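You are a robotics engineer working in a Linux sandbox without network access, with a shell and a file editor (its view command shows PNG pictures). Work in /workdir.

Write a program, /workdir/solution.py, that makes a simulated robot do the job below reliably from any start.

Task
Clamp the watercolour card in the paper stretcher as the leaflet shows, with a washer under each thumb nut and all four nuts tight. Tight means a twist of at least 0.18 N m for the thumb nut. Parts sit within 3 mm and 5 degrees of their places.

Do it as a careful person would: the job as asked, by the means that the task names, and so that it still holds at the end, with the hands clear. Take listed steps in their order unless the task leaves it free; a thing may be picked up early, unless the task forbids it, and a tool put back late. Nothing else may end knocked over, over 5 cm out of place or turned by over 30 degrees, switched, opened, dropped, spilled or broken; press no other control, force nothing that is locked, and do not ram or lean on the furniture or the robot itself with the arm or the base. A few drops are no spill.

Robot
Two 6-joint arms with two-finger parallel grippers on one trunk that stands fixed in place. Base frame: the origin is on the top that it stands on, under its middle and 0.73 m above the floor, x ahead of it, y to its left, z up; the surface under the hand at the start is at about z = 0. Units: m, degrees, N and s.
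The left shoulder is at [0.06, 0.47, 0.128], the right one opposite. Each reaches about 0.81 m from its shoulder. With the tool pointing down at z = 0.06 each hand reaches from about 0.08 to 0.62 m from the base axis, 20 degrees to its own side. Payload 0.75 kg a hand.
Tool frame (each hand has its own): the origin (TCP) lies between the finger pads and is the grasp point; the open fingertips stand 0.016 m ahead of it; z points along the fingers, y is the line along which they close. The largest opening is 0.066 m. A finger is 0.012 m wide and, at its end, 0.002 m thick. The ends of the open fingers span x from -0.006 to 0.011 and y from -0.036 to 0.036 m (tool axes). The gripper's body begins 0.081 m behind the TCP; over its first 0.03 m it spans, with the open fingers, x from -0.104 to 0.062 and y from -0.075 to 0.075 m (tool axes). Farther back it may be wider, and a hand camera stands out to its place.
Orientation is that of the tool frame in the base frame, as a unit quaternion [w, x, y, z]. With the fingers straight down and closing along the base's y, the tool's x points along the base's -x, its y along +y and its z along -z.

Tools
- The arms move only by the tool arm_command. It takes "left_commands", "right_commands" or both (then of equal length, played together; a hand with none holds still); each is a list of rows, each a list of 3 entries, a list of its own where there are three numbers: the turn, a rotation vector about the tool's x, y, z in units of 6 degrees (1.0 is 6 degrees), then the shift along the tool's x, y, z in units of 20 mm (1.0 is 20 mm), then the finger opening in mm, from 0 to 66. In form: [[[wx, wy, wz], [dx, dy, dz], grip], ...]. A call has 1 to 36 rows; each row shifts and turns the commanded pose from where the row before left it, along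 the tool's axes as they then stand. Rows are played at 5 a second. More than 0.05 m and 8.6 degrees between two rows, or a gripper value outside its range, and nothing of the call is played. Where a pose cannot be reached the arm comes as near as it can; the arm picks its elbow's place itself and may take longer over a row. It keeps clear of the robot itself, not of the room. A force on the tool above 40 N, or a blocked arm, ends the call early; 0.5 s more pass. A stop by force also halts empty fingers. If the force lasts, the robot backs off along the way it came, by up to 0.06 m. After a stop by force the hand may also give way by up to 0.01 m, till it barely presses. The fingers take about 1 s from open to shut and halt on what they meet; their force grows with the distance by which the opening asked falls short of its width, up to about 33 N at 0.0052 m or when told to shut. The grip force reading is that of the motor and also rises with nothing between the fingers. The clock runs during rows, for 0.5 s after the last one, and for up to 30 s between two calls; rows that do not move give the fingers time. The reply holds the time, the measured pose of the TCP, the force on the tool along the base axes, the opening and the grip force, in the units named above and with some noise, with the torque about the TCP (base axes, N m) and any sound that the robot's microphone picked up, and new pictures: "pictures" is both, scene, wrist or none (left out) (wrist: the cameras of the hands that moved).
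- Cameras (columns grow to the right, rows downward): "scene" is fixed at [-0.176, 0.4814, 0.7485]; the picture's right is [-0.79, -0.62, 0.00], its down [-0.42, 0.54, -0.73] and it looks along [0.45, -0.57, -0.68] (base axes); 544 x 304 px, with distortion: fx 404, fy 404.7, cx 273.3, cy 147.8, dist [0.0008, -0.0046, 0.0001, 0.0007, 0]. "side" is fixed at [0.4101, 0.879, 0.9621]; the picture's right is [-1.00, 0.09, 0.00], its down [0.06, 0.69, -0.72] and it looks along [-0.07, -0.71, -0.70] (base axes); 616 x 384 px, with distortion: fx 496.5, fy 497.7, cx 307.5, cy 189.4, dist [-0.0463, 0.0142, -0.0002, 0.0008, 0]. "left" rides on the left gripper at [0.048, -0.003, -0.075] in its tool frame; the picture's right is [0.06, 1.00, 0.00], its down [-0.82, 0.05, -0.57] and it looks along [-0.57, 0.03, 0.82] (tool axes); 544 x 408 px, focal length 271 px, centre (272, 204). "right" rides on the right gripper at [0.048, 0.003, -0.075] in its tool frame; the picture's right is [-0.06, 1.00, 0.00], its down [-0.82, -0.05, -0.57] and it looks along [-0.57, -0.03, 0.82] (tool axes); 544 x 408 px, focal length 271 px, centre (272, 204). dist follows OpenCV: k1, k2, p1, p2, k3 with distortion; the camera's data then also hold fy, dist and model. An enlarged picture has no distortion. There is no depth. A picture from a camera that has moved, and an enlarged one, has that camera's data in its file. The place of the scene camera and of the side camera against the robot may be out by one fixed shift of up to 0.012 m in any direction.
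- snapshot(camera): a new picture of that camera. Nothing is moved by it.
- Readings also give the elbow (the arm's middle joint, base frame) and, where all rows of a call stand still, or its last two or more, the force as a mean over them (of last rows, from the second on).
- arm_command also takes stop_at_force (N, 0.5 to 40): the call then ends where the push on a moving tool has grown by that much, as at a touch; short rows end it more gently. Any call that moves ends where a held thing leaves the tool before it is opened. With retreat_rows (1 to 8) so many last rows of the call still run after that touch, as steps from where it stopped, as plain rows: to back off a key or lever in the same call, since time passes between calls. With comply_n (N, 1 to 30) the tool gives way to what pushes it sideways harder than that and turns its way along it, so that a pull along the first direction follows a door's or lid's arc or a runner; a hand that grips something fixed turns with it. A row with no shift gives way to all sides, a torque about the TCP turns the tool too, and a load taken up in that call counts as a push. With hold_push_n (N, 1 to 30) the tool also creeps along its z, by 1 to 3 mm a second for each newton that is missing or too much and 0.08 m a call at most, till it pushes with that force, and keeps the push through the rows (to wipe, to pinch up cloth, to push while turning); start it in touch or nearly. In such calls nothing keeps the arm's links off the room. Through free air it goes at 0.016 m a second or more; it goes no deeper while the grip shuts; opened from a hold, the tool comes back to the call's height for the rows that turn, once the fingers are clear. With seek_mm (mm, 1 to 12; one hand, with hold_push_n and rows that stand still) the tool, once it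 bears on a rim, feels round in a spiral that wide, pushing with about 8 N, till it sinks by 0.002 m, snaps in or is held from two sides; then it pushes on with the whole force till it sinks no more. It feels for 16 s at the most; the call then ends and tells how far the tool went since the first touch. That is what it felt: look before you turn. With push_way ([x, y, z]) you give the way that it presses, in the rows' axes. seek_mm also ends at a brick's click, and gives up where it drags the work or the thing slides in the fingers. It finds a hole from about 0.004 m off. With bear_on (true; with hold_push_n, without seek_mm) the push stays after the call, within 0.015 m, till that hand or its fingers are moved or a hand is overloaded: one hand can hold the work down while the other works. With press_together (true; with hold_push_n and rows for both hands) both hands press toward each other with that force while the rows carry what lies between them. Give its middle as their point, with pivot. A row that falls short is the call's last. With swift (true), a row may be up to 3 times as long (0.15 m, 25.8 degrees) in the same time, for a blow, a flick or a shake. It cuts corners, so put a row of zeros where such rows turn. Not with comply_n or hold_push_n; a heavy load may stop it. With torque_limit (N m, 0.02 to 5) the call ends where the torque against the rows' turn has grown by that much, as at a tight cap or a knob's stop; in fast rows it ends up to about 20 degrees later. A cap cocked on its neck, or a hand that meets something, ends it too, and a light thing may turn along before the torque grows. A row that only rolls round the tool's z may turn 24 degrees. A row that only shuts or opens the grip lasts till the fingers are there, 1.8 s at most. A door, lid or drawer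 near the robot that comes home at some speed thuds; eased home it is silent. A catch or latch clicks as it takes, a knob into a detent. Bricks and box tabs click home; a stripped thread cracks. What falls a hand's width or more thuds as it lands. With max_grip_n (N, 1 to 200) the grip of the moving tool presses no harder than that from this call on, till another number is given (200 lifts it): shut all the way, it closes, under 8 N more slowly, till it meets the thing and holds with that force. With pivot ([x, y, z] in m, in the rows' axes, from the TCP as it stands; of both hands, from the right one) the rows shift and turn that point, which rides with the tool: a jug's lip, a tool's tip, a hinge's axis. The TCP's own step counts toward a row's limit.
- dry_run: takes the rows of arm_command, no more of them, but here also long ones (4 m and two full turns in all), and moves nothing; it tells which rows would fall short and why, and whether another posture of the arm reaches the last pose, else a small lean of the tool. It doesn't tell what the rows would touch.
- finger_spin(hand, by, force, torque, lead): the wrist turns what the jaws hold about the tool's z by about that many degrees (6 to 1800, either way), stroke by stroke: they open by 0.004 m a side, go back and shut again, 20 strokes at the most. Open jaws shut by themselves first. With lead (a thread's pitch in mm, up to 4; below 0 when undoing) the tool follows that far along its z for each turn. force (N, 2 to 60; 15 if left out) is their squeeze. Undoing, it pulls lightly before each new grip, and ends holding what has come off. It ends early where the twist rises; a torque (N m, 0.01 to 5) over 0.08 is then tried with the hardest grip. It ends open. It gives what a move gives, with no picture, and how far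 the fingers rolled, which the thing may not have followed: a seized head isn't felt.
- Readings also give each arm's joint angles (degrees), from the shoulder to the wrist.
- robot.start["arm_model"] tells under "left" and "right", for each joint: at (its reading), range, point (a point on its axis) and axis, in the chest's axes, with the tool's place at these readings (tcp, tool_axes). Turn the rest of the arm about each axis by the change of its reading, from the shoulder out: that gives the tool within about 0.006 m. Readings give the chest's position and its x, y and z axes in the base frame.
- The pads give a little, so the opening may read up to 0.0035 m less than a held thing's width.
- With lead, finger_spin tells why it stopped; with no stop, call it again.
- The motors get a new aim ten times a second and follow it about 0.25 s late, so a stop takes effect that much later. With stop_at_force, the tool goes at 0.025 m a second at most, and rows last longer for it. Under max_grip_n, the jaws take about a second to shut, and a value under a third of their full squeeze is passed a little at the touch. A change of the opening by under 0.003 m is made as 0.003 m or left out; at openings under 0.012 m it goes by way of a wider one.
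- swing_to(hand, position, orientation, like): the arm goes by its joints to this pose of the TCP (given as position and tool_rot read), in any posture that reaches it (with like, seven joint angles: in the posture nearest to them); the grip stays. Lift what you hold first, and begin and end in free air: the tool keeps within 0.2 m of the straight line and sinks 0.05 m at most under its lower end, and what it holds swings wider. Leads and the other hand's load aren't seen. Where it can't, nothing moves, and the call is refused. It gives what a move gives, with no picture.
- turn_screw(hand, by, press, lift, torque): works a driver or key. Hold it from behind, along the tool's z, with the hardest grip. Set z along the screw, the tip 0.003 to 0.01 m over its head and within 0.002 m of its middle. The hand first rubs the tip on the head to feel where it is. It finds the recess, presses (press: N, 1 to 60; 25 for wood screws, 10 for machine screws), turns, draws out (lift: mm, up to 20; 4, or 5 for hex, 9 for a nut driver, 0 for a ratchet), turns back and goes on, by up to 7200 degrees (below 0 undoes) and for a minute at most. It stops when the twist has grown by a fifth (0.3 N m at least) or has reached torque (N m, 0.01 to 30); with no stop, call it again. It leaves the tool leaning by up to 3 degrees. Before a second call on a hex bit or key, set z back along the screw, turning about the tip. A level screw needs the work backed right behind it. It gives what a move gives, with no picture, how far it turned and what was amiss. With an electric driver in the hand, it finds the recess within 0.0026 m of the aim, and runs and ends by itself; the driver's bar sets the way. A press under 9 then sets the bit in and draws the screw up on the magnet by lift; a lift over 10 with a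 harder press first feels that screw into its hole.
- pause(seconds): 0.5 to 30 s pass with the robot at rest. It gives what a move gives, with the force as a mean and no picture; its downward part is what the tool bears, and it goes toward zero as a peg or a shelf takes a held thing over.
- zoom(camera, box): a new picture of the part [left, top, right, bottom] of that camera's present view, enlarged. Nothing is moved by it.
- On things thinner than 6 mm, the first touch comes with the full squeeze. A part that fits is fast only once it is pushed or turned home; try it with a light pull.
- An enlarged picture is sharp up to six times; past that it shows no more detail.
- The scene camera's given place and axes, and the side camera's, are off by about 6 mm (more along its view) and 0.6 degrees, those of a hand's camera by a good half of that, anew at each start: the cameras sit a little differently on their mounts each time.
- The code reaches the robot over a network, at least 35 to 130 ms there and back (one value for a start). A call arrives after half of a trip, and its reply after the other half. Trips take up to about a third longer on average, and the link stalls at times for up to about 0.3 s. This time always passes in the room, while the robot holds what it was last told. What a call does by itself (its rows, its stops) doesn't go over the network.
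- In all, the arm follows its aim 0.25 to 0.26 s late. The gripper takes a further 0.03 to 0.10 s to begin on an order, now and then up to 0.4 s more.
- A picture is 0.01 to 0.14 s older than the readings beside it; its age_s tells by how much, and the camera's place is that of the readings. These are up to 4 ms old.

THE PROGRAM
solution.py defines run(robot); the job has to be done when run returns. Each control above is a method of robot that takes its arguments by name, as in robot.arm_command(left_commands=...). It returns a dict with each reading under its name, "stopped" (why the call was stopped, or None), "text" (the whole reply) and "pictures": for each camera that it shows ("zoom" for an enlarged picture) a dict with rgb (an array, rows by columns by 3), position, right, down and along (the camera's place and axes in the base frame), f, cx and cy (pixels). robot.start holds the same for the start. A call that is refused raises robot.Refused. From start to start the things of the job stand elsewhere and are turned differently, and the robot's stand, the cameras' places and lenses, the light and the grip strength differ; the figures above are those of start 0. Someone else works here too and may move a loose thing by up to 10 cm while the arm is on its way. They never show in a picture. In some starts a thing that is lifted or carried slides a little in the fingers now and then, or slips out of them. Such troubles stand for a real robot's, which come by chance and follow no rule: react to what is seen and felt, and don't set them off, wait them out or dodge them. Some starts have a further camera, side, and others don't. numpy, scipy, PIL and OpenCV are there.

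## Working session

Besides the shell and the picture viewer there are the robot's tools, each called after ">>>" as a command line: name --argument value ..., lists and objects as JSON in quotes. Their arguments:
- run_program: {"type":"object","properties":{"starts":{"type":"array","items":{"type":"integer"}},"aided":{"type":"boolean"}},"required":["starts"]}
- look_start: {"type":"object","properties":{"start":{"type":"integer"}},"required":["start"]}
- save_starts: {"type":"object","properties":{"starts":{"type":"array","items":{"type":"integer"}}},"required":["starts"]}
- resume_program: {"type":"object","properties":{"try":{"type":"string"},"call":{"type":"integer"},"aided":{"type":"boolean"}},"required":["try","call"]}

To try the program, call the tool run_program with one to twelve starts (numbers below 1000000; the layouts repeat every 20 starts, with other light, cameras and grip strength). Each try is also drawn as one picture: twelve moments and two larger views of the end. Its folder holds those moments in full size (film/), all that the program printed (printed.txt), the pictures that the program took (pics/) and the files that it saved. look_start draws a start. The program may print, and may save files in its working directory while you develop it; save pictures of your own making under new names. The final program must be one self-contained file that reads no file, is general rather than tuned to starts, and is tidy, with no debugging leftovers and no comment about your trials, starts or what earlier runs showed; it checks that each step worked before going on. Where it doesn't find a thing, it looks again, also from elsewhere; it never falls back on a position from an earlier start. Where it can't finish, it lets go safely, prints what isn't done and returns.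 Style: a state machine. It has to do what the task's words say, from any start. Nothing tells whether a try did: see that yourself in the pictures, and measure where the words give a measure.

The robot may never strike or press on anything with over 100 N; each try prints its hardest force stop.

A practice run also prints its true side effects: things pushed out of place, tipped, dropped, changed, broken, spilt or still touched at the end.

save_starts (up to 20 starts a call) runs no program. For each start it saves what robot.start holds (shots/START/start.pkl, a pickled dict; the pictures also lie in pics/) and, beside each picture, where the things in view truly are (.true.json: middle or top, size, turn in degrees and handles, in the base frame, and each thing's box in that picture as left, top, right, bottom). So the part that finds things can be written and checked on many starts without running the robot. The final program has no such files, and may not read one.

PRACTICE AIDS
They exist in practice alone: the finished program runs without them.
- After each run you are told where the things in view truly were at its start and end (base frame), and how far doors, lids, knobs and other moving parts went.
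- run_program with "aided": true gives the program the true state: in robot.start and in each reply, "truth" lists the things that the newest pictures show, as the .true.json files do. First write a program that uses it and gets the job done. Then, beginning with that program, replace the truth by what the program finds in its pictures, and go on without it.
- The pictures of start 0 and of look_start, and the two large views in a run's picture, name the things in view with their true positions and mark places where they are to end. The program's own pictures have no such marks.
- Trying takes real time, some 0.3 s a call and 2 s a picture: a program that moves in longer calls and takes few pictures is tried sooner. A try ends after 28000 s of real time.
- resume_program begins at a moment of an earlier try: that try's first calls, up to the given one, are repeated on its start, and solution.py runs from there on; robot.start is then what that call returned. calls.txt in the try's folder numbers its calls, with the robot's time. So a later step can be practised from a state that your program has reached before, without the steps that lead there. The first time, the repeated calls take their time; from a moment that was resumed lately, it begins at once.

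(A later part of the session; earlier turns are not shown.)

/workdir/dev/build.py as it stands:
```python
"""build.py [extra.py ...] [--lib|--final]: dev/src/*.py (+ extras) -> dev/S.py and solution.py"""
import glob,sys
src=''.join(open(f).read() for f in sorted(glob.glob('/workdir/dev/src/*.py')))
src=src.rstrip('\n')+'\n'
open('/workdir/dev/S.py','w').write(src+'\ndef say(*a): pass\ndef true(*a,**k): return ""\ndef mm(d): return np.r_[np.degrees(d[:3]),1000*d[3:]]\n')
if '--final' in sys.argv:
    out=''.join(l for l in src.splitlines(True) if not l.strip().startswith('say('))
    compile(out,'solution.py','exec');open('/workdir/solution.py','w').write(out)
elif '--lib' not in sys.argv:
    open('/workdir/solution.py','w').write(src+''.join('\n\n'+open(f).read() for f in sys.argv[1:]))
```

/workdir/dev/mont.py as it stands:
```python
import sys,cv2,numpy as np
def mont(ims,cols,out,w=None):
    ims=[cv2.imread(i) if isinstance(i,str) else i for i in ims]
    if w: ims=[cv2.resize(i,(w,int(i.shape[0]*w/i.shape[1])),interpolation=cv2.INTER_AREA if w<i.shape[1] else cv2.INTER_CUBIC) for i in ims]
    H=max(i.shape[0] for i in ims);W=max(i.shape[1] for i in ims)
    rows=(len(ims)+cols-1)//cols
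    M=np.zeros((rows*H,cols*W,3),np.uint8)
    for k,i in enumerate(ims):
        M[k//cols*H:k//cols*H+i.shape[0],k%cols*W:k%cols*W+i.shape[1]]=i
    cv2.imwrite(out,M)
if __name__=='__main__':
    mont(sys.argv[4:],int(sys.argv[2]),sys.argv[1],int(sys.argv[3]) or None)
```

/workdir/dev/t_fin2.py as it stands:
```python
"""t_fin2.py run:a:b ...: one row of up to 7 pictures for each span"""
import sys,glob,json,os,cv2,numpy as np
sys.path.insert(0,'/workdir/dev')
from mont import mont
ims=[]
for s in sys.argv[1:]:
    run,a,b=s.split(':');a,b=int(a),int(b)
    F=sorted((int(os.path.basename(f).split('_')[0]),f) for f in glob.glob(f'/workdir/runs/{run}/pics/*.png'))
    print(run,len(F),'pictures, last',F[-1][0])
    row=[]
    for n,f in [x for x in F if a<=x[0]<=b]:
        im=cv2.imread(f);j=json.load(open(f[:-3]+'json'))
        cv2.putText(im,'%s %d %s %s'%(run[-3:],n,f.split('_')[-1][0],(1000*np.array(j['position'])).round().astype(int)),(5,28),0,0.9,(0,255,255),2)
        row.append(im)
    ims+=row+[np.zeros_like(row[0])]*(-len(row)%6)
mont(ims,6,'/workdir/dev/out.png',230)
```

```bash
cd /workdir; grep -v "centred\|shut\|      nut" runs/045_start322/out.txt | cut -c1-200 | head -50
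```

```text
      catch risen 0.0 press 3.0 [-4.5  5.2 -0.2] gap 25.2
      catch risen 2.6 press 7.0 [-0.6  0.8  0.7] gap 25.2
      catch risen 0.5 press 7.8 [-3.8  3.5 -1.2] gap 25.2
      catch risen 1.0 press 9.3 [-6.4  6.6 -2.7] gap 25.2
      catch risen 0.1 press 9.6 [-7.1  5.3 -3.2] gap 25.2
      catch risen -0.6 press 8.7 [-4.2  3.8  1.3] gap 23.4
      catch risen -0.8 press 7.5 [-5.5  4.3 -1. ] gap 23.4
      catch risen -0.9 press 6.1 [-3.9  3.3 -0.6] gap 23.4
    TRUE err [-1.6  0.3  8.7]  tilt 177/0 [0.443, 0.056, 0.07] #17 [{'name': 'thumb nut', 'centre': [0.443, 0.056, 0.07], 'size': [0.026, 0.026, 0.016], 'yaw': -127.0, 'tilt': 0, 'foot_top_z': [0.062,
[19 t=1287 r=25 c=2] TIGHTEN 
   stance left cost 14 lean 4
      catch risen 0.0 press 3.0 [-8.6  9.2 -0.1] gap 25.2
      catch risen -0.1 press 3.0 [ 1.1 -2.5  4.1] gap 25.2
      catch risen -0.3 press 3.0 [ 5.6 -6.2  5.8] gap 25.2
      catch risen -0.1 press 3.0 [ 0.9 -2.3  2.1] gap 25.2
      catch risen -0.1 press 3.0 [ 0.6 -1.   0.3] gap 25.2
      catch risen -0.2 press 3.0 [ 4.2 -3.3  3.6] gap 23.4
      catch risen -0.3 press 3.0 [ 3.7 -5.   4.6] gap 23.4
      catch risen -0.5 press 3.0 [-7.2  5.1  0.9] gap 23.4
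   stroke  gap 23.4 [-5.2  4.9  0.1] 0.13 0.08     TRUE err [-0.9  1.2 11.5]  tilt 176/0 [0.443, 0.056, 0.069] #43
   stroke  gap 23.4 [0.  1.1 0.4] 0.10 0.04     TRUE err [-1.3  1.7 15.2]  tilt 176/0 [0.442, 0.056, 0.068] #51
   stroke  gap 25.2 [-1.9  2.6 -0.3] 0.10 0.06     TRUE err [-0.9  1.7 14.3]  tilt 176/0 [0.442, 0.056, 0.067] #60
   stroke  gap 23.4 [-2.6  4.4  0.3] 0.06 0.07     TRUE err [-2.7  2.3 11.6]  tilt 176/0 [0.442, 0.056, 0.066] #69
   stroke  gap 23.4 [ 1.8 -2.2  0.3] 0.12 0.07     TRUE err [-0.1  0.6 12. ]  tilt 176/0 [0.442, 0.057, 0.066] #78
   stroke  gap 23.4 [ 0.  -0.3 -0.5] 0.11 0.09     TRUE err [-0.4  1.1 10.5]  tilt 176/0 [0.442, 0.057, 0.065] #87
   stroke  gap 23.4 [ 1.7 -1.8  1. ] 0.13 0.06     TRUE err [-1.4  1.  15. ]  tilt 176/0 [0.442, 0.057, 0.064] #96
   stroke stopped in row 14 (left hand): the torque grew by the amount gap 23.4 [ 0.9 -0.5  0.5] -0.24 0.08     TRUE err [-1.2  0.7 12.3]  tilt 176/0 [0.442, 0.057, 0.064] #106
   pull [0.   0.17 0.26 0.31 0.3 ] friction 0.07 [-1.19 -0.19 -0.03] gap 23.4     TRUE err [ 1.3 -1.6 11. ]  tilt 176/0 [0.441, 0.057, 0.064] #118
[120 t=1474 r=182 c=4] VERIFY 
   base 0.80 0.59 298 [-0.    0.   -0.18 -0.53  2.68 -0.04]
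   seated? 0.87 0.84 2 [-0.04 -0.35  0.   -0.08 -0.29 -0.12]     TRUE err [ 0.8  0.1 -0.2]  tilt 0/0 [0.441, 0.057, 0.064] #122
[122 t=1481 r=185 c=5] <LAMBDA> 
END [('thumb nut', False), ('thumb nut', False)] 0
```

>>> resume_program --try "038_start337" --call 369 --aided true

```text
start 337: the program ran to its end; ended at 1046 s after 70 calls; force stops 0; side effects: none; picture: runs/046_start337/film.png
truly, at the start (base frame, m): watercolour card middle [0.42, 0.222, 0.041], turned -90.0 degrees; long clamp bar middle [0.36, -0.243, 0.02], turned 0.0 degrees; short clamp bar middle [0.287, -0.371, 0.02], turned 7.0 degrees; long clamp bar middle [0.36, -0.303, 0.02], turned 0.0 degrees; short clamp bar middle [0.412, -0.479, 0.017], turned -16.0 degrees; washer middle [0.3, 0.307, 0.022], turned -90.0 degrees; washer middle [0.3, 0.25, 0.022], turned -90.0 degrees; washer middle [0.3, 0.193, 0.022], turned -90.0 degrees; washer middle [0.3, 0.136, 0.022], turned -90.0 degrees; thumb nut middle [0.214, 0.054, 0.02], turned -145.0 degrees; thumb nut middle [0.181, 0.191, 0.008], turned 106.0 degrees; thumb nut middle [0.21, -0.142, 0.02], turned -163.0 degrees; thumb nut middle [0.217, 0.111, 0.02], turned -99.0 degrees; stretcher base middle [0.36, -0.058, 0.041], turned -90.0 degrees; stretcher parts board middle [0.36, -0.058, 0.02], turned -90.0 degrees; brush handle middle [0.33, 0.417, 0.053], turned -90.0 degrees
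truly, at the end (base frame, m): watercolour card middle [0.359, -0.058, 0.035], turned -90.0 degrees; long clamp bar middle [0.443, -0.058, 0.044], turned 90.0 degrees; short clamp bar middle [0.359, -0.172, 0.044], turned 0.0 degrees; long clamp bar middle [0.277, -0.058, 0.044], turned 90.0 degrees; short clamp bar middle [0.361, 0.056, 0.044], turned 0.0 degrees; washer middle [0.279, -0.171, 0.054], turned -53.0 degrees; washer middle [0.441, -0.171, 0.054], turned -110.0 degrees; washer middle [0.443, 0.055, 0.054], turned -89.0 degrees; washer middle [0.279, 0.055, 0.054], turned -87.0 degrees; thumb nut middle [0.254, 0.14, 0.02], turned -127.0 degrees; thumb nut middle [0.181, 0.191, 0.008], turned 106.0 degrees; thumb nut middle [0.21, -0.142, 0.02], turned -163.0 degrees; thumb nut middle [0.217, 0.111, 0.02], turned -99.0 degrees; brush handle middle [0.33, 0.417, 0.053], turned -90.0 degrees; brush head middle [0.25, 0.417, 0.041], turned -90.0 degrees; water pot middle [0.33, 0.497, 0.036], turned -90.0 degrees
Not done: 4 x thumb nut (None)
```

```bash
cd /workdir; cat runs/046_start337/out.txt | cut -c1-200 | head -90
```

```text
[0 t=871 r=1 c=2] RECOVER 
[3 t=874 r=2 c=2] RELOCATE 
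   refound base 0.72 0.67 1165 [ 0.01 -0.01  0.02  0.24  0.57  0.33]
[5 t=884 r=7 c=4] CHOOSE 
[5 t=884 r=7 c=4] INSPECT washer [ 266. -167.   25.]
   inspect washer [ 265.95 -166.72   25.  ] tilt 0 0.00 [0. 0.]
   inspect washer [ 278.68 -175.89   61.38] tilt 89 0.92 [0.94 0.91]
[10 t=915 r=25 c=13] PLAN 
   move right cost 32 seat None pitch 60 [ 3.  0. 11.] [ 274.1  -233.19   22.3 ]
[10 t=915 r=28 c=15] TAKE 
   check washer 0.90 0.71 [-0.04 -0.02 -0.04  1.15  0.55 -0.83]     TRUE err [ 0.9 -0.6 -0.5]  tilt 89/90 [0.29, -0.179, 0.061] #12
   check washer 0.89 0.72 [-0.01 -0.01  0.03  0.27 -0.61 -0.04]     TRUE err [ 1.2 -1.2 -0.5]  tilt 89/90 [0.29, -0.179, 0.061] #13
   at grasp [-0.16 -0.03 -0.11  0.14 -0.41 -0.53] [0.5 0.4 2.5]
   check washer 0.89 0.69 [-0.01 -0.01  0.07 -0.1   0.25 -0.08]     TRUE err [ 1.1 -0.9 -0.6]  tilt 89/90 [0.29, -0.179, 0.061] #14
   shut gap 17.7
   grip washer 0.97 0.93 0.83 [-0.03  0.23 -0.04 -0.08 -0.11 -0.48] gap 17.7
   lifted TRUE err [ 1.4 -0.8  0.1]  tilt 90/91 [0.289, -0.181, 0.105] #16
[16 t=934 r=36 c=16] PUT_DOWN 
   grip washer 0.94 0.88 0.83 [ 0.01  0.12  0.16  0.05 -0.01 -0.07] gap 17.7
   put down TRUE err [-0.2  0.1 -0.2]  tilt 45/135 [0.286, -0.237, 0.023] #19
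[22 t=945 r=42 c=16] INSPECT washer [ 275. -233.   23.]
   inspect washer [ 279.45 -228.9    13.98] tilt 0 0.88 [0.97 0.96]
[24 t=953 r=46 c=18] PLAN 
   move right cost 1 seat 0 pitch 0 [ 3.   0.  12.8] [ 267.23 -166.18   57.3 ]
[24 t=953 r=46 c=18] TAKE 
   check washer 0.95 0.86 [-0.08  0.07 -0.   -0.65  0.27  0.  ]     TRUE err [0.  0.1 0. ]  tilt 0/180 [0.29, -0.233, 0.014] #25
   check washer 0.96 0.88 [-0.   -0.06  0.    0.17 -0.13 -0.02]     TRUE err [ 0.2 -0.  -0. ]  tilt 0/180 [0.29, -0.233, 0.014] #26
   at grasp [-0.28 -0.01  0.02  0.22 -0.32  2.66] [-1.7 -2.  -1.1]
   check washer 0.95 0.81 [-0.04 -0.    0.   -0.16  0.21  0.23]     TRUE err [0.  0.2 0.2]  tilt 0/180 [0.29, -0.233, 0.014] #31
   shut gap 17.7
   grip washer 0.91 0.82 0.66 [ 0.01 -0.06 -0.21 -0.3  -0.13  0.  ] gap 17.7
   lifted TRUE err [0.  0.6 0.1]  tilt 0/179 [0.291, -0.233, 0.045] #33
[33 t=970 r=57 c=18] SEAT 
   grip washer 0.88 0.79 0.61 [-0.04 -0.08 -0.03 -0.06 -0.02  0.16] gap 17.7
   grip washer 0.89 0.81 0.66 [-0.04 -0.08  0.   -0.02  0.    0.03] gap 17.7
   lower [ 0.03  0.01  0.19  0.85 -1.84  0.33] [-2.1 -3.6 -0.6]     TRUE err [ 0.1  0.7 -0.4]  tilt 0/179 [0.279, -0.173, 0.084] #35
   base 0.65 0.42 241 [ 0.   -0.   -0.33 -0.4  -0.8   0.09]
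   dab 0 [0. 0. 0. 0. 0. 0.]
   grip washer 0.91 0.82 0.69 [-0.05  0.07 -0.   -0.07 -0.    0.07] gap 17.7
   lower [ 0.24 -0.1   0.19  0.86 -1.08 -0.13] [0.9 0.1 2.5]     TRUE err [ 0.1  0.1 -0.7]  tilt 0/179 [0.278, -0.172, 0.078] #36
   over [ 0.04  0.04 -0.05  0.01 -0.22  0.54] [ 2.6  5.2 -2.3]
   grip washer 0.88 0.76 0.64 [ 0.01 -0.08  0.03  0.35  0.02 -0.66] gap 17.7
   lower [ 0.21 -0.09  0.11  1.33 -0.5  -0.48] [-0.8  1.   1.9]     TRUE err [-0.4 -0.3 -0.6]  tilt 0/179 [0.279, -0.171, 0.068] #44
   grip washer 0.90 0.79 0.66 [-0.07 -0.06 -0.01  0.21 -0.01 -0.42] gap 17.7
   lower [ 0.32 -0.07  0.17  0.71 -0.78  0.15] [0.6 1.1 1.9]     TRUE err [-0.1  0.4  0. ]  tilt 0/179 [0.278, -0.172, 0.065] #45
   grip washer 0.87 0.74 0.63 [-0.11 -0.11 -0.03  0.29 -0.02 -0.63] gap 17.7
   lower [ 0.4  -0.06  0.18  0.71 -1.27  0.27] [ 0.9 -0.3  3.3]     TRUE err [-0.1 -0.1 -0.3]  tilt 0/179 [0.278, -0.172, 0.061] #46
   stud 2.05
   grip washer 0.87 0.74 0.63 [-0.03 -0.12  0.    0.31 -0.   -0.63] gap 17.7
   lower [ 0.34 -0.1   0.18  1.3   0.3   0.43] [ 0.  -2.  -0.4]     TRUE err [-0.5  0.5 -0.2]  tilt 0/179 [0.279, -0.171, 0.058] #47
[50 t=990 r=74 c=20] VERIFY 
   base 0.74 0.64 498 [ 0.   -0.    0.27 -0.47 -1.23 -0.18]
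   seated? 0.95 0.90 2 [-0.32  0.97  0.    1.37  1.17  0.08]     TRUE err [-0.3 -0.2  0.3]  tilt 1/180 [0.279, -0.171, 0.054] #52
[52 t=996 r=77 c=21] CHOOSE 
[52 t=996 r=77 c=21] INSPECT thumb nut [203.  58.  20.]
   inspect thumb nut [204.41  59.28  21.11] tilt 1 0.81 [0.87 0.91]
[56 t=1017 r=88 c=24] PLAN 
   move left cost 4 seat 1 pitch 0 [ 1.  0. 11.] [266.9   57.87  70.24]
[56 t=1017 r=88 c=24] TAKE 
   check thumb nut 0.85 0.64 [ 0.05  0.02  0.   -0.69 -0.87 -1.07]     TRUE err [ 0.2 -0.   0. ]  tilt 0/0 [0.214, 0.054, 0.02] #57
   check thumb nut 0.84 0.63 [-0.02 -0.03  0.   -0.12 -0.3  -0.12]     TRUE err [ 0.1 -0.3 -0.1]  tilt 0/0 [0.214, 0.054, 0.02] #59
   at grasp [-0.21 -0.07 -0.27 -0.32 -0.7   0.28] [ 0.  -1.8  2.1]
   check thumb nut 0.85 0.68 [-0.01 -0.05  0.   -0.    0.11  0.41]     TRUE err [ 0.1 -0.2  0.3]  tilt 0/0 [0.214, 0.054, 0.02] #60
   shut gap 23.4
   grip thumb nut 0.89 0.87 0.69 [ 0.08  1.21  0.09  0.    0.09 -1.33] gap 23.4
   lifted TRUE err [-0.   0.6  0.3]  tilt 2/1 [0.213, 0.056, 0.048] #62
   grip thumb nut 0.88 0.86 0.64 [-0.09 -0.48 -0.   -0.09 -0.01  0.17] gap 23.4
   put down TRUE err [0.7 0.3 0.6]  tilt 0/1 [0.254, 0.14, 0.021] #66
END [('thumb nut', False), ('thumb nut', False), ('thumb nut', False), ('thumb nut', False)] 0
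```

```bash
cd /workdir && python3 dev/build.py --final && python3 dev/lint.py && cp solution.py dev/final_047.py && cp -r dev/src dev/src_047
diff dev/final_038.py solution.py
```

```text
undefined set()
long lines []
[]
419a420
>         """How likely each pixel has this colour. A washer's dark metal may mirror the red of a bar."""
437c438,439
<         tinge = np.hypot(red - WASHER_TINT[0], (blue - WASHER_TINT[1]) / 2)
---
>         mirrored = np.clip(red - WASHER_TINT[0], 0, 0.45 * ramp(level, 75, 55))
>         tinge = np.hypot(red - mirrored - WASHER_TINT[0], (blue - WASHER_TINT[1]) / 2)
1139c1141
<               tipped([(0, 1), (25, 4), (70, 6)]), washer_grips(), [-WASHER_THICK / 2 * UP], 0.003)
---
>               tipped([(0, 1), (25, 4), (70, 6), (90, 7)]), washer_grips(), [-WASHER_THICK / 2 * UP], 0.003)
1153,1154c1155,1156
<         self.turned = self.tight = self.done = False
<         self.setbacks = 0
---
>         self.tight = self.done = False
>         self.strokes = self.setbacks = 0
1318c1320
<         """Lists a part; a card or washer found well above the board rests on a stand."""
---
>         """Lists a part; a card or washer that lies well above the board rests on a stand."""
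1321c1323
<         if part.kind in (CARD, WASHER) and not self.on_base(part) and height > BOARD_TOP + 0.006:
---
>         if part.kind in (CARD, WASHER) and not self.on_base(part) and height > BOARD_TOP + 0.006 and part.place[2, 2] > 0.7:
1902a1905,1913
>     def toppling(self, part, onward):
>         """A move for a washer that stands on its edge. It is let go at a slant, from which it falls flat."""
>         grips = [Grip(pinched(leaning(0, pitch), (0, 0, 0), (TIP_MIDDLE, 0, TIP - depth)), 2 * WASHER_RADIUS, cost)
>                  for pitch in range(-180, 180, 15) for depth, cost in ((0.005, 0), (0.003, 8))]
>         grips = [grip for grip in grips if abs(grip.place[2, 2]) < 0.6 and abs(grip.place[:3, 2] @ unit(LENS)) > 0.4]
>         goals = [(cost, shifted(place @ pose(axes=axes), 0.0065 * UP), None)
>                  for cost, place, _ in self.rests(part, [np.eye(3)], onward, 60) for axes in tipped([(45, 8), (135, 8)])]
>         return self.carry(part, goals, grips)
> 
1941c1952
<             return move
---
>             return move or self.toppling(part, onward)
2313a2325
>     PRESS = (0.003, 0.01)
2378c2390,2401
<         return bool(arm.roll(self.STROKE, 12, torque_limit=self.SNUG))
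---
>         nut.strokes += 1
>         return bool(arm.roll(self.STROKE, 12, torque_limit=self.SNUG)) if nut.strokes > 2 else self.catch_thread(arm)
> 
>     def catch_thread(self, arm):
>         """A stroke in short pieces that keeps the hand down: till its thread has caught, a nut would rise with it."""
>         level, press = arm.tool[2, 3], 0.0
>         for _ in range(8):
>             before, press = press, np.clip(press + 1.5 * (arm.tool[2, 3] - level), *self.PRESS)
>             arm.bear((before - press) * UP)
>             if arm.roll(self.STROKE / 8, 12, torque_limit=self.SNUG):
>                 return True
>         return False
2398d2420
<             nut.turned = True
2533c2555
<         """Looks whether the part is home. A nut that is on its thread keeps its seat in any case."""
---
>         """Looks whether the part is home. A nut that has been turned keeps its seat, unless it stays out of sight."""
2540c2562,2564
<             part.seat, part.tight = part.seat if part.turned else None, False
---
>             part.tight = False
>             if not part.strokes or (miss is None and part.setbacks > 1):
>                 part.seat, part.strokes = None, 0
```

>>> run_program --starts '[342,343,345,347,349,350,354,355,357,359]'

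```text
start 342: the program ran to its end; ended at 2510 s after 1319 calls; force stops 0; side effects: none; picture: runs/047_start342/film.png
truly, at the start (base frame, m): watercolour card middle [0.42, 0.222, 0.041], turned -90.0 degrees; long clamp bar middle [0.36, -0.243, 0.02], turned 0.0 degrees; short clamp bar middle [0.36, -0.363, 0.02], turned 0.0 degrees; long clamp bar middle [0.36, -0.303, 0.02], turned 0.0 degrees; short clamp bar middle [0.333, -0.484, 0.018], turned 108.0 degrees; washer middle [0.3, 0.307, 0.022], turned -90.0 degrees; washer middle [0.3, 0.25, 0.022], turned -90.0 degrees; washer middle [0.3, 0.193, 0.022], turned -90.0 degrees; washer middle [0.3, 0.136, 0.022], turned -90.0 degrees; thumb nut middle [0.435, 0.103, 0.02], turned -85.0 degrees; thumb nut middle [0.19, 0.3, 0.012], turned 138.0 degrees; thumb nut middle [0.18, 0.222, 0.008], turned -142.0 degrees; thumb nut middle [0.189, -0.082, 0.012], turned -118.0 degrees; stretcher base middle [0.36, -0.058, 0.041], turned -90.0 degrees; stretcher parts board middle [0.36, -0.058, 0.02], turned -90.0 degrees; brush handle middle [0.33, 0.417, 0.053], turned -90.0 degrees
truly, at the end (base frame, m): watercolour card middle [0.359, -0.059, 0.035], turned -90.0 degrees; long clamp bar middle [0.441, -0.06, 0.044], turned 90.0 degrees; short clamp bar middle [0.359, -0.173, 0.044], turned 0.0 degrees; long clamp bar middle [0.276, -0.06, 0.044], turned 90.0 degrees; short clamp bar middle [0.359, 0.054, 0.044], turned 180.0 degrees; washer middle [0.44, -0.173, 0.054], turned -157.0 degrees; washer middle [0.276, -0.173, 0.054], turned -102.0 degrees; washer middle [0.441, 0.054, 0.054], turned -90.0 degrees; washer middle [0.277, 0.054, 0.054], turned -86.0 degrees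; thumb nut middle [0.44, -0.173, 0.064], turned -97.0 degrees; thumb nut middle [0.276, -0.172, 0.064], turned -67.0 degrees; thumb nut middle [0.44, 0.053, 0.064], turned 177.0 degrees; thumb nut middle [0.276, 0.054, 0.064], turned -137.0 degrees; brush handle middle [0.33, 0.417, 0.053], turned -90.0 degrees; brush head middle [0.25, 0.417, 0.041], turned -90.0 degrees; water pot middle [0.33, 0.497, 0.036], turned -90.0 degrees
The card is clamped, and all four thumb nuts are tight.

start 343: the program ran to its end; ended at 1981 s after 995 calls; force stops 0; side effects: none; picture: runs/047_start343/film.png
truly, at the start (base frame, m): watercolour card middle [0.42, 0.222, 0.041], turned -90.0 degrees; long clamp bar middle [0.36, -0.243, 0.02], turned 0.0 degrees; short clamp bar middle [0.36, -0.363, 0.02], turned 0.0 degrees; long clamp bar middle [0.36, -0.303, 0.02], turned 0.0 degrees; short clamp bar middle [0.354, -0.438, 0.02], turned 6.0 degrees; washer middle [0.3, 0.307, 0.022], turned -90.0 degrees; washer middle [0.3, 0.25, 0.022], turned -90.0 degrees; washer middle [0.3, 0.193, 0.022], turned -90.0 degrees; washer middle [0.3, 0.136, 0.022], turned -90.0 degrees; thumb nut middle [0.171, 0.274, 0.008], turned 37.0 degrees; thumb nut middle [0.221, -0.026, 0.02], turned -147.0 degrees; thumb nut middle [0.149, 0.168, 0.008], turned -117.0 degrees; thumb nut middle [0.468, 0.103, 0.02], turned 119.0 degrees; stretcher base middle [0.36, -0.058, 0.041], turned -90.0 degrees; stretcher parts board middle [0.36, -0.058, 0.02], turned -90.0 degrees; stretcher leaflet middle [0.643, -0.088, 0.133], turned -87.0 degrees
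truly, at the end (base frame, m): watercolour card middle [0.359, -0.056, 0.035], turned -91.0 degrees; long clamp bar middle [0.277, -0.056, 0.044], turned 89.0 degrees; short clamp bar middle [0.357, -0.171, 0.044], turned -1.0 degrees; long clamp bar middle [0.442, -0.06, 0.044], turned 89.0 degrees; short clamp bar middle [0.361, 0.055, 0.044], turned 179.0 degrees; washer middle [0.438, -0.173, 0.054], turned -112.0 degrees; washer middle [0.275, -0.169, 0.054], turned -53.0 degrees; washer middle [0.443, 0.053, 0.054], turned -73.0 degrees; washer middle [0.279, 0.057, 0.054], turned -88.0 degrees; thumb nut middle [0.438, -0.172, 0.064], turned 43.0 degrees; thumb nut middle [0.274, -0.169, 0.064], turned 165.0 degrees; thumb nut middle [0.443, 0.054, 0.064], turned -48.0 degrees; thumb nut middle [0.279, 0.057, 0.064], turned 78.0 degrees; brush handle middle [0.33, 0.417, 0.053], turned -90.0 degrees; brush head middle [0.25, 0.417, 0.041], turned -90.0 degrees; water pot middle [0.33, 0.497, 0.036], turned -90.0 degrees
The card is clamped, and all four thumb nuts are tight.

start 345: the program ran to its end; ended at 2067 s after 1020 calls; force stops 0; side effects: none; picture: runs/047_start345/film.png
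truly, at the start (base frame, m): watercolour card middle [0.42, 0.172, 0.041], turned -90.0 degrees; long clamp bar middle [0.36, -0.293, 0.02], turned 0.0 degrees; short clamp bar middle [0.36, -0.413, 0.02], turned 0.0 degrees; long clamp bar middle [0.36, -0.353, 0.02], turned 0.0 degrees; short clamp bar middle [0.388, -0.521, 0.02], turned 42.0 degrees; washer middle [0.3, 0.257, 0.022], turned -90.0 degrees; washer middle [0.3, 0.2, 0.022], turned -90.0 degrees; washer middle [0.3, 0.143, 0.022], turned -90.0 degrees; washer middle [0.3, 0.086, 0.022], turned -90.0 degrees; thumb nut middle [0.209, 0.133, 0.02], turned -47.0 degrees; thumb nut middle [0.155, 0.041, 0.008], turned 69.0 degrees; thumb nut middle [0.179, -0.033, 0.008], turned 162.0 degrees; thumb nut middle [0.229, -0.006, 0.02], turned 48.0 degrees; stretcher base middle [0.36, -0.108, 0.041], turned -90.0 degrees; brush handle middle [0.33, 0.367, 0.053], turned -90.0 degrees; stretcher parts board middle [0.36, -0.108, 0.02], turned -90.0 degrees
truly, at the end (base frame, m): watercolour card middle [0.359, -0.108, 0.035], turned -89.0 degrees; long clamp bar middle [0.276, -0.109, 0.044], turned 90.0 degrees; short clamp bar middle [0.358, -0.221, 0.044], turned 0.0 degrees; long clamp bar middle [0.441, -0.107, 0.044], turned 90.0 degrees; short clamp bar middle [0.359, 0.006, 0.044], turned -180.0 degrees; washer middle [0.277, -0.221, 0.054], turned -151.0 degrees; washer middle [0.441, -0.22, 0.054], turned -172.0 degrees; washer middle [0.441, 0.005, 0.054], turned -90.0 degrees; washer middle [0.276, 0.005, 0.054], turned -81.0 degrees; thumb nut middle [0.44, 0.006, 0.064], turned 30.0 degrees; thumb nut middle [0.276, 0.005, 0.064], turned 131.0 degrees; thumb nut middle [0.277,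 -0.221, 0.064], turned -180.0 degrees; thumb nut middle [0.441, -0.22, 0.064], turned -49.0 degrees; brush handle middle [0.33, 0.367, 0.053], turned -90.0 degrees; water pot middle [0.33, 0.447, 0.036], turned -90.0 degrees; brush head middle [0.25, 0.367, 0.041], turned -90.0 degrees
The card is clamped, and all four thumb nuts are tight.

start 347: the program ran to its end; ended at 469 s after 103 calls; force stops 0; side effects: none; picture: runs/047_start347/film.png
truly, at the start (base frame, m): watercolour card middle [0.42, 0.222, 0.041], turned -90.0 degrees; long clamp bar middle [0.408, -0.235, 0.02], turned -5.0 degrees; short clamp bar middle [0.36, -0.363, 0.02], turned 0.0 degrees; long clamp bar middle [0.36, -0.303, 0.02], turned 0.0 degrees; short clamp bar middle [0.4, -0.478, 0.018], turned 40.0 degrees; washer middle [0.3, 0.307, 0.022], turned -90.0 degrees; washer middle [0.3, 0.25, 0.022], turned -90.0 degrees; washer middle [0.3, 0.193, 0.022], turned -90.0 degrees; washer middle [0.3, 0.136, 0.022], turned -90.0 degrees; thumb nut middle [0.227, -0.019, 0.02], turned -56.0 degrees; thumb nut middle [0.172, -0.021, 0.008], turned 101.0 degrees; thumb nut middle [0.381, 0.101, 0.02], turned -102.0 degrees; thumb nut middle [0.156, 0.262, 0.008], turned -32.0 degrees; stretcher base middle [0.36, -0.058, 0.041], turned -90.0 degrees; stretcher parts board middle [0.36, -0.058, 0.02], turned -90.0 degrees; brush handle middle [0.33, 0.417, 0.053], turned -90.0 degrees
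truly, at the end (base frame, m): watercolour card middle [0.42, 0.222, 0.041], turned -90.0 degrees; long clamp bar middle [0.408, -0.235, 0.02], turned -5.0 degrees; short clamp bar middle [0.36, -0.363, 0.02], turned 0.0 degrees; long clamp bar middle [0.36, -0.303, 0.02], turned 0.0 degrees; short clamp bar middle [0.4, -0.478, 0.018], turned 40.0 degrees; washer middle [0.3, 0.307, 0.022], turned -90.0 degrees; washer middle [0.3, 0.25, 0.022], turned -90.0 degrees; washer middle [0.3, 0.193, 0.022], turned -90.0 degrees; washer middle [0.3, 0.136, 0.022], turned -90.0 degrees; thumb nut middle [0.227, -0.019, 0.02], turned -56.0 degrees; thumb nut middle [0.172, -0.021, 0.008], turned 101.0 degrees; thumb nut middle [0.381, 0.101, 0.02], turned -102.0 degrees; thumb nut middle [0.156, 0.262, 0.008], turned -32.0 degrees; brush handle middle [0.33, 0.417, 0.053], turned -90.0 degrees; brush head middle [0.25, 0.417, 0.041], turned -90.0 degrees; water pot middle [0.33, 0.497, 0.036], turned -90.0 degrees
Not done: 1 x card, 2 x long bar, 2 x short bar, 4 x washer, 4 x thumb nut (the left hand's camera cannot make out the stretcher's base)

start 349: the program ran to its end; ended at 2624 s after 1364 calls; force stops 0; side effects: none; picture: runs/047_start349/film.png
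truly, at the start (base frame, m): watercolour card middle [0.42, 0.172, 0.041], turned -90.0 degrees; long clamp bar middle [0.36, -0.293, 0.02], turned 0.0 degrees; short clamp bar middle [0.467, -0.401, 0.02], turned -176.0 degrees; long clamp bar middle [0.36, -0.353, 0.02], turned 0.0 degrees; short clamp bar middle [0.323, -0.541, 0.017], turned 74.0 degrees; washer middle [0.3, 0.257, 0.022], turned -90.0 degrees; washer middle [0.3, 0.2, 0.022], turned -90.0 degrees; washer middle [0.3, 0.143, 0.022], turned -90.0 degrees; washer middle [0.3, 0.086, 0.022], turned -90.0 degrees; thumb nut middle [0.246, 0.163, 0.02], turned 5.0 degrees; thumb nut middle [0.171, 0.272, 0.008], turned 121.0 degrees; thumb nut middle [0.184, 0.025, 0.012], turned 85.0 degrees; thumb nut middle [0.186, -0.053, 0.012], turned -91.0 degrees; stretcher base middle [0.36, -0.108, 0.041], turned -90.0 degrees; stretcher parts board middle [0.36, -0.108, 0.02], turned -90.0 degrees; brush handle middle [0.33, 0.367, 0.053], turned -90.0 degrees
truly, at the end (base frame, m): watercolour card middle [0.358, -0.109, 0.035], turned -91.0 degrees; long clamp bar middle [0.277, -0.109, 0.044], turned 90.0 degrees; short clamp bar middle [0.358, -0.222, 0.044], turned 180.0 degrees; long clamp bar middle [0.441, -0.109, 0.044], turned -90.0 degrees; short clamp bar middle [0.36, 0.004, 0.044], turned 180.0 degrees; washer middle [0.44, -0.223, 0.054], turned -82.0 degrees; washer middle [0.44, 0.003, 0.054], turned -101.0 degrees; washer middle [0.276, -0.222, 0.054], turned -177.0 degrees; washer middle [0.277, 0.004, 0.054], turned -86.0 degrees; thumb nut middle [0.277, 0.005, 0.064], turned -51.0 degrees; thumb nut middle [0.441, 0.003, 0.064], turned -54.0 degrees; thumb nut middle [0.275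, -0.221, 0.064], turned 121.0 degrees; thumb nut middle [0.439, -0.223, 0.064], turned 139.0 degrees; brush handle middle [0.33, 0.367, 0.053], turned -90.0 degrees; water pot middle [0.33, 0.447, 0.036], turned -90.0 degrees; brush head middle [0.25, 0.367, 0.041], turned -90.0 degrees
The card is clamped, and all four thumb nuts are tight.

start 350: the program ran to its end; ended at 2063 s after 1040 calls; force stops 0; side effects: none; picture: runs/047_start350/film.png
truly, at the start (base frame, m): watercolour card middle [0.42, 0.222, 0.041], turned -90.0 degrees; long clamp bar middle [0.36, -0.243, 0.02], turned 0.0 degrees; short clamp bar middle [0.425, -0.363, 0.02], turned -4.0 degrees; long clamp bar middle [0.36, -0.303, 0.02], turned 0.0 degrees; short clamp bar middle [0.414, -0.501, 0.008], turned -180.0 degrees; washer middle [0.3, 0.307, 0.022], turned -90.0 degrees; washer middle [0.3, 0.25, 0.022], turned -90.0 degrees; washer middle [0.3, 0.193, 0.022], turned -90.0 degrees; washer middle [0.3, 0.136, 0.022], turned -90.0 degrees; thumb nut middle [0.172, 0.053, 0.008], turned -5.0 degrees; thumb nut middle [0.183, 0.119, 0.012], turned 89.0 degrees; thumb nut middle [0.144, 0.133, 0.008], turned 176.0 degrees; thumb nut middle [0.262, 0.175, 0.02], turned -176.0 degrees; stretcher base middle [0.36, -0.058, 0.041], turned -90.0 degrees; brush handle middle [0.33, 0.417, 0.053], turned -90.0 degrees; stretcher parts board middle [0.36, -0.058, 0.02], turned -90.0 degrees
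truly, at the end (base frame, m): watercolour card middle [0.359, -0.059, 0.035], turned -90.0 degrees; long clamp bar middle [0.276, -0.06, 0.044], turned 90.0 degrees; short clamp bar middle [0.358, -0.173, 0.044], turned 0.0 degrees; long clamp bar middle [0.441, -0.06, 0.044], turned 90.0 degrees; short clamp bar middle [0.358, 0.053, 0.044], turned 0.0 degrees; washer middle [0.44, -0.173, 0.054], turned 157.0 degrees; washer middle [0.276, -0.173, 0.054], turned -97.0 degrees; washer middle [0.44, 0.054, 0.054], turned -91.0 degrees; washer middle [0.276, 0.054, 0.054], turned -85.0 degrees; thumb nut middle [0.277, 0.053, 0.064], turned -178.0 degrees; thumb nut middle [0.441, 0.053, 0.064], turned 151.0 degrees; thumb nut middle [0.276, -0.173, 0.064], turned 146.0 degrees; thumb nut middle [0.44, -0.173, 0.064], turned 150.0 degrees; brush handle middle [0.33, 0.417, 0.053], turned -90.0 degrees; brush head middle [0.25, 0.417, 0.041], turned -90.0 degrees; water pot middle [0.33, 0.497, 0.036], turned -90.0 degrees
The card is clamped, and all four thumb nuts are tight.

start 354: the program ran to its end; ended at 1972 s after 1029 calls; force stops 0; side effects: none; picture: runs/047_start354/film.png
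truly, at the start (base frame, m): watercolour card middle [0.42, 0.222, 0.041], turned -90.0 degrees; long clamp bar middle [0.36, -0.243, 0.02], turned 0.0 degrees; short clamp bar middle [0.329, -0.497, 0.008], turned 171.0 degrees; long clamp bar middle [0.35, -0.337, 0.02], turned 6.0 degrees; short clamp bar middle [0.283, -0.411, 0.02], turned -174.0 degrees; washer middle [0.3, 0.307, 0.022], turned -90.0 degrees; washer middle [0.3, 0.25, 0.022], turned -90.0 degrees; washer middle [0.3, 0.193, 0.022], turned -90.0 degrees; washer middle [0.3, 0.136, 0.022], turned -90.0 degrees; thumb nut middle [0.217, 0.153, 0.02], turned 1.0 degrees; thumb nut middle [0.502, 0.044, 0.02], turned -101.0 degrees; thumb nut middle [0.189, 0.331, 0.01], turned -110.0 degrees; thumb nut middle [0.21, 0.107, 0.02], turned 150.0 degrees; brush handle middle [0.33, 0.417, 0.053], turned -90.0 degrees; stretcher base middle [0.36, -0.058, 0.041], turned -90.0 degrees; stretcher parts board middle [0.36, -0.058, 0.02], turned -90.0 degrees
truly, at the end (base frame, m): watercolour card middle [0.359, -0.058, 0.035], turned -91.0 degrees; long clamp bar middle [0.277, -0.059, 0.044], turned 90.0 degrees; short clamp bar middle [0.359, 0.054, 0.044], turned 0.0 degrees; long clamp bar middle [0.441, -0.059, 0.044], turned 90.0 degrees; short clamp bar middle [0.359, -0.173, 0.044], turned 180.0 degrees; washer middle [0.439, -0.172, 0.054], turned -156.0 degrees; washer middle [0.276, -0.173, 0.054], turned -97.0 degrees; washer middle [0.441, 0.054, 0.054], turned -91.0 degrees; washer middle [0.277, 0.053, 0.054], turned -105.0 degrees; thumb nut middle [0.276, -0.172, 0.064], turned -75.0 degrees; thumb nut middle [0.277, 0.054, 0.064], turned -172.0 degrees; thumb nut middle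 [0.44, -0.172, 0.064], turned -121.0 degrees; thumb nut middle [0.441, 0.054, 0.064], turned 160.0 degrees; brush handle middle [0.33, 0.417, 0.053], turned -90.0 degrees; brush head middle [0.25, 0.417, 0.041], turned -90.0 degrees; water pot middle [0.33, 0.497, 0.036], turned -90.0 degrees
The card is clamped, and all four thumb nuts are tight.

start 355: the program ran to its end; ended at 2239 s after 1077 calls; force stops 0; side effects: none; picture: runs/047_start355/film.png
truly, at the start (base frame, m): watercolour card middle [0.42, 0.222, 0.041], turned -90.0 degrees; long clamp bar middle [0.409, -0.489, 0.015], turned -171.0 degrees; short clamp bar middle [0.339, -0.38, 0.02], turned -180.0 degrees; long clamp bar middle [0.296, -0.301, 0.02], turned -2.0 degrees; short clamp bar middle [0.36, -0.423, 0.02], turned 0.0 degrees; washer middle [0.3, 0.307, 0.022], turned -90.0 degrees; washer middle [0.3, 0.25, 0.022], turned -90.0 degrees; washer middle [0.3, 0.193, 0.022], turned -90.0 degrees; washer middle [0.3, 0.136, 0.022], turned -90.0 degrees; thumb nut middle [0.493, 0.1, 0.02], turned -65.0 degrees; thumb nut middle [0.159, 0.241, 0.008], turned 177.0 degrees; thumb nut middle [0.184, 0.06, 0.008], turned 80.0 degrees; thumb nut middle [0.162, 0.175, 0.008], turned -144.0 degrees; stretcher base middle [0.36, -0.058, 0.041], turned -90.0 degrees; stretcher parts board middle [0.36, -0.058, 0.02], turned -90.0 degrees; brush handle middle [0.33, 0.417, 0.053], turned -90.0 degrees
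truly, at the end (base frame, m): watercolour card middle [0.359, -0.058, 0.035], turned -91.0 degrees; long clamp bar middle [0.441, -0.059, 0.044], turned -90.0 degrees; short clamp bar middle [0.357, -0.172, 0.044], turned 179.0 degrees; long clamp bar middle [0.276, -0.058, 0.044], turned 90.0 degrees; short clamp bar middle [0.358, 0.054, 0.044], turned 180.0 degrees; washer middle [0.276, -0.171, 0.054], turned -119.0 degrees; washer middle [0.44, -0.173, 0.054], turned -129.0 degrees; washer middle [0.442, 0.053, 0.054], turned -88.0 degrees; washer middle [0.276, 0.055, 0.054], turned -103.0 degrees; thumb nut middle [0.441, 0.054, 0.064], turned -85.0 degrees; thumb nut middle [0.276, -0.172, 0.064], turned 154.0 degrees; thumb nut middle [0.277, 0.054, 0.064], turned -17.0 degrees; thumb nut middle [0.44, -0.172, 0.064], turned -118.0 degrees; brush handle middle [0.33, 0.417, 0.053], turned -90.0 degrees; brush head middle [0.25, 0.417, 0.041], turned -90.0 degrees; water pot middle [0.33, 0.497, 0.036], turned -90.0 degrees
The card is clamped, and all four thumb nuts are tight.

start 357: the program ran to its end; ended at 2037 s after 1019 calls; force stops 0; side effects: none; picture: runs/047_start357/film.png
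truly, at the start (base frame, m): watercolour card middle [0.42, 0.222, 0.041], turned -90.0 degrees; long clamp bar middle [0.36, -0.243, 0.02], turned 0.0 degrees; short clamp bar middle [0.287, -0.371, 0.02], turned 7.0 degrees; long clamp bar middle [0.36, -0.303, 0.02], turned 0.0 degrees; short clamp bar middle [0.412, -0.479, 0.017], turned -16.0 degrees; washer middle [0.3, 0.307, 0.022], turned -90.0 degrees; washer middle [0.3, 0.25, 0.022], turned -90.0 degrees; washer middle [0.3, 0.193, 0.022], turned -90.0 degrees; washer middle [0.3, 0.136, 0.022], turned -90.0 degrees; thumb nut middle [0.214, 0.054, 0.02], turned -145.0 degrees; thumb nut middle [0.181, 0.191, 0.008], turned 106.0 degrees; thumb nut middle [0.21, -0.142, 0.02], turned -163.0 degrees; thumb nut middle [0.217, 0.111, 0.02], turned -99.0 degrees; stretcher base middle [0.36, -0.058, 0.041], turned -90.0 degrees; stretcher parts board middle [0.36, -0.058, 0.02], turned -90.0 degrees; brush handle middle [0.33, 0.417, 0.053], turned -90.0 degrees
truly, at the end (base frame, m): watercolour card middle [0.359, -0.059, 0.035], turned -90.0 degrees; long clamp bar middle [0.277, -0.058, 0.044], turned 89.0 degrees; short clamp bar middle [0.359, -0.172, 0.044], turned 0.0 degrees; long clamp bar middle [0.441, -0.06, 0.044], turned 90.0 degrees; short clamp bar middle [0.36, 0.054, 0.044], turned -1.0 degrees; washer middle [0.44, -0.173, 0.054], turned -51.0 degrees; washer middle [0.276, -0.172, 0.054], turned -9.0 degrees; washer middle [0.278, 0.055, 0.054], turned -87.0 degrees; thumb nut middle [0.277, 0.055, 0.064], turned -179.0 degrees; thumb nut middle [0.44, -0.172, 0.064], turned 121.0 degrees; thumb nut middle [0.276, -0.171, 0.064], turned 149.0 degrees; thumb nut middle [0.441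, 0.054, 0.064], turned -97.0 degrees; brush handle middle [0.33, 0.417, 0.053], turned -90.0 degrees; brush head middle [0.25, 0.417, 0.041], turned -90.0 degrees; water pot middle [0.33, 0.497, 0.036], turned -90.0 degrees; water pot lid middle [0.25, 0.497, 0.018], turned -90.0 degrees
The card is clamped, and all four thumb nuts are tight.

start 359: the program ran to its end; ended at 2090 s after 1008 calls; force stops 0; side effects: none; picture: runs/047_start359/film.png
truly, at the start (base frame, m): watercolour card middle [0.42, 0.172, 0.041], turned -90.0 degrees; long clamp bar middle [0.36, -0.293, 0.02], turned 0.0 degrees; short clamp bar middle [0.451, -0.512, 0.02], turned 90.0 degrees; long clamp bar middle [0.36, -0.353, 0.02], turned 0.0 degrees; short clamp bar middle [0.314, -0.457, 0.02], turned 2.0 degrees; washer middle [0.3, 0.257, 0.022], turned -90.0 degrees; washer middle [0.3, 0.2, 0.022], turned -90.0 degrees; washer middle [0.3, 0.143, 0.022], turned -90.0 degrees; washer middle [0.3, 0.086, 0.022], turned -90.0 degrees; thumb nut middle [0.178, 0.146, 0.008], turned 172.0 degrees; thumb nut middle [0.216, 0.248, 0.02], turned 78.0 degrees; thumb nut middle [0.219, -0.042, 0.02], turned -160.0 degrees; thumb nut middle [0.141, 0.241, 0.008], turned 116.0 degrees; stretcher base middle [0.36, -0.108, 0.041], turned -90.0 degrees; stretcher parts board middle [0.36, -0.108, 0.02], turned -90.0 degrees; brush handle middle [0.33, 0.367, 0.053], turned -90.0 degrees
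truly, at the end (base frame, m): watercolour card middle [0.358, -0.108, 0.035], turned -90.0 degrees; long clamp bar middle [0.276, -0.109, 0.044], turned 90.0 degrees; short clamp bar middle [0.358, 0.004, 0.044], turned -180.0 degrees; long clamp bar middle [0.441, -0.109, 0.044], turned 90.0 degrees; short clamp bar middle [0.358, -0.222, 0.044], turned 0.0 degrees; washer middle [0.276, -0.221, 0.054], turned 134.0 degrees; washer middle [0.44, -0.221, 0.054], turned 165.0 degrees; washer middle [0.44, 0.004, 0.054], turned -67.0 degrees; washer middle [0.276, 0.004, 0.054], turned -83.0 degrees; thumb nut middle [0.276, 0.005, 0.064], turned 113.0 degrees; thumb nut middle [0.277, -0.221, 0.064], turned 3.0 degrees; thumb nut middle [0.441, -0.221, 0.064], turned 111.0 degrees; thumb nut middle [0.44, 0.005, 0.064], turned -106.0 degrees; brush handle middle [0.33, 0.367, 0.053], turned -90.0 degrees; water pot middle [0.33, 0.447, 0.036], turned -90.0 degrees; brush head middle [0.25, 0.367, 0.041], turned -90.0 degrees
The card is clamped, and all four thumb nuts are tight.
```

```bash
cd /workdir
python3 dev/t_fin2.py 047_start347:0:32
```

```text
047_start347 86 pictures, last 136
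```

View /workdir/dev/out.png

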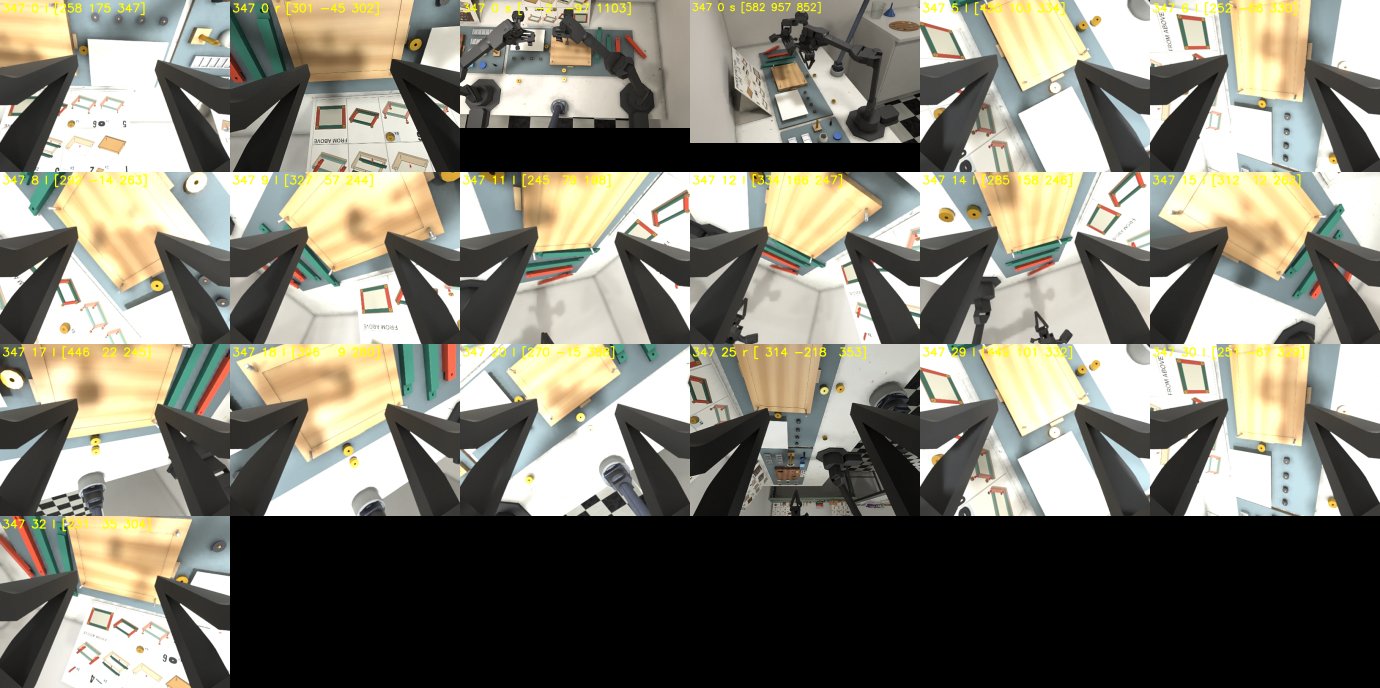

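>>> save_starts --starts '[347]'

```text
shots/347: start.pkl, pics/000_scene.true.json, pics/000_right.true.json, pics/000_left.true.json, pics/000_side.true.json
```

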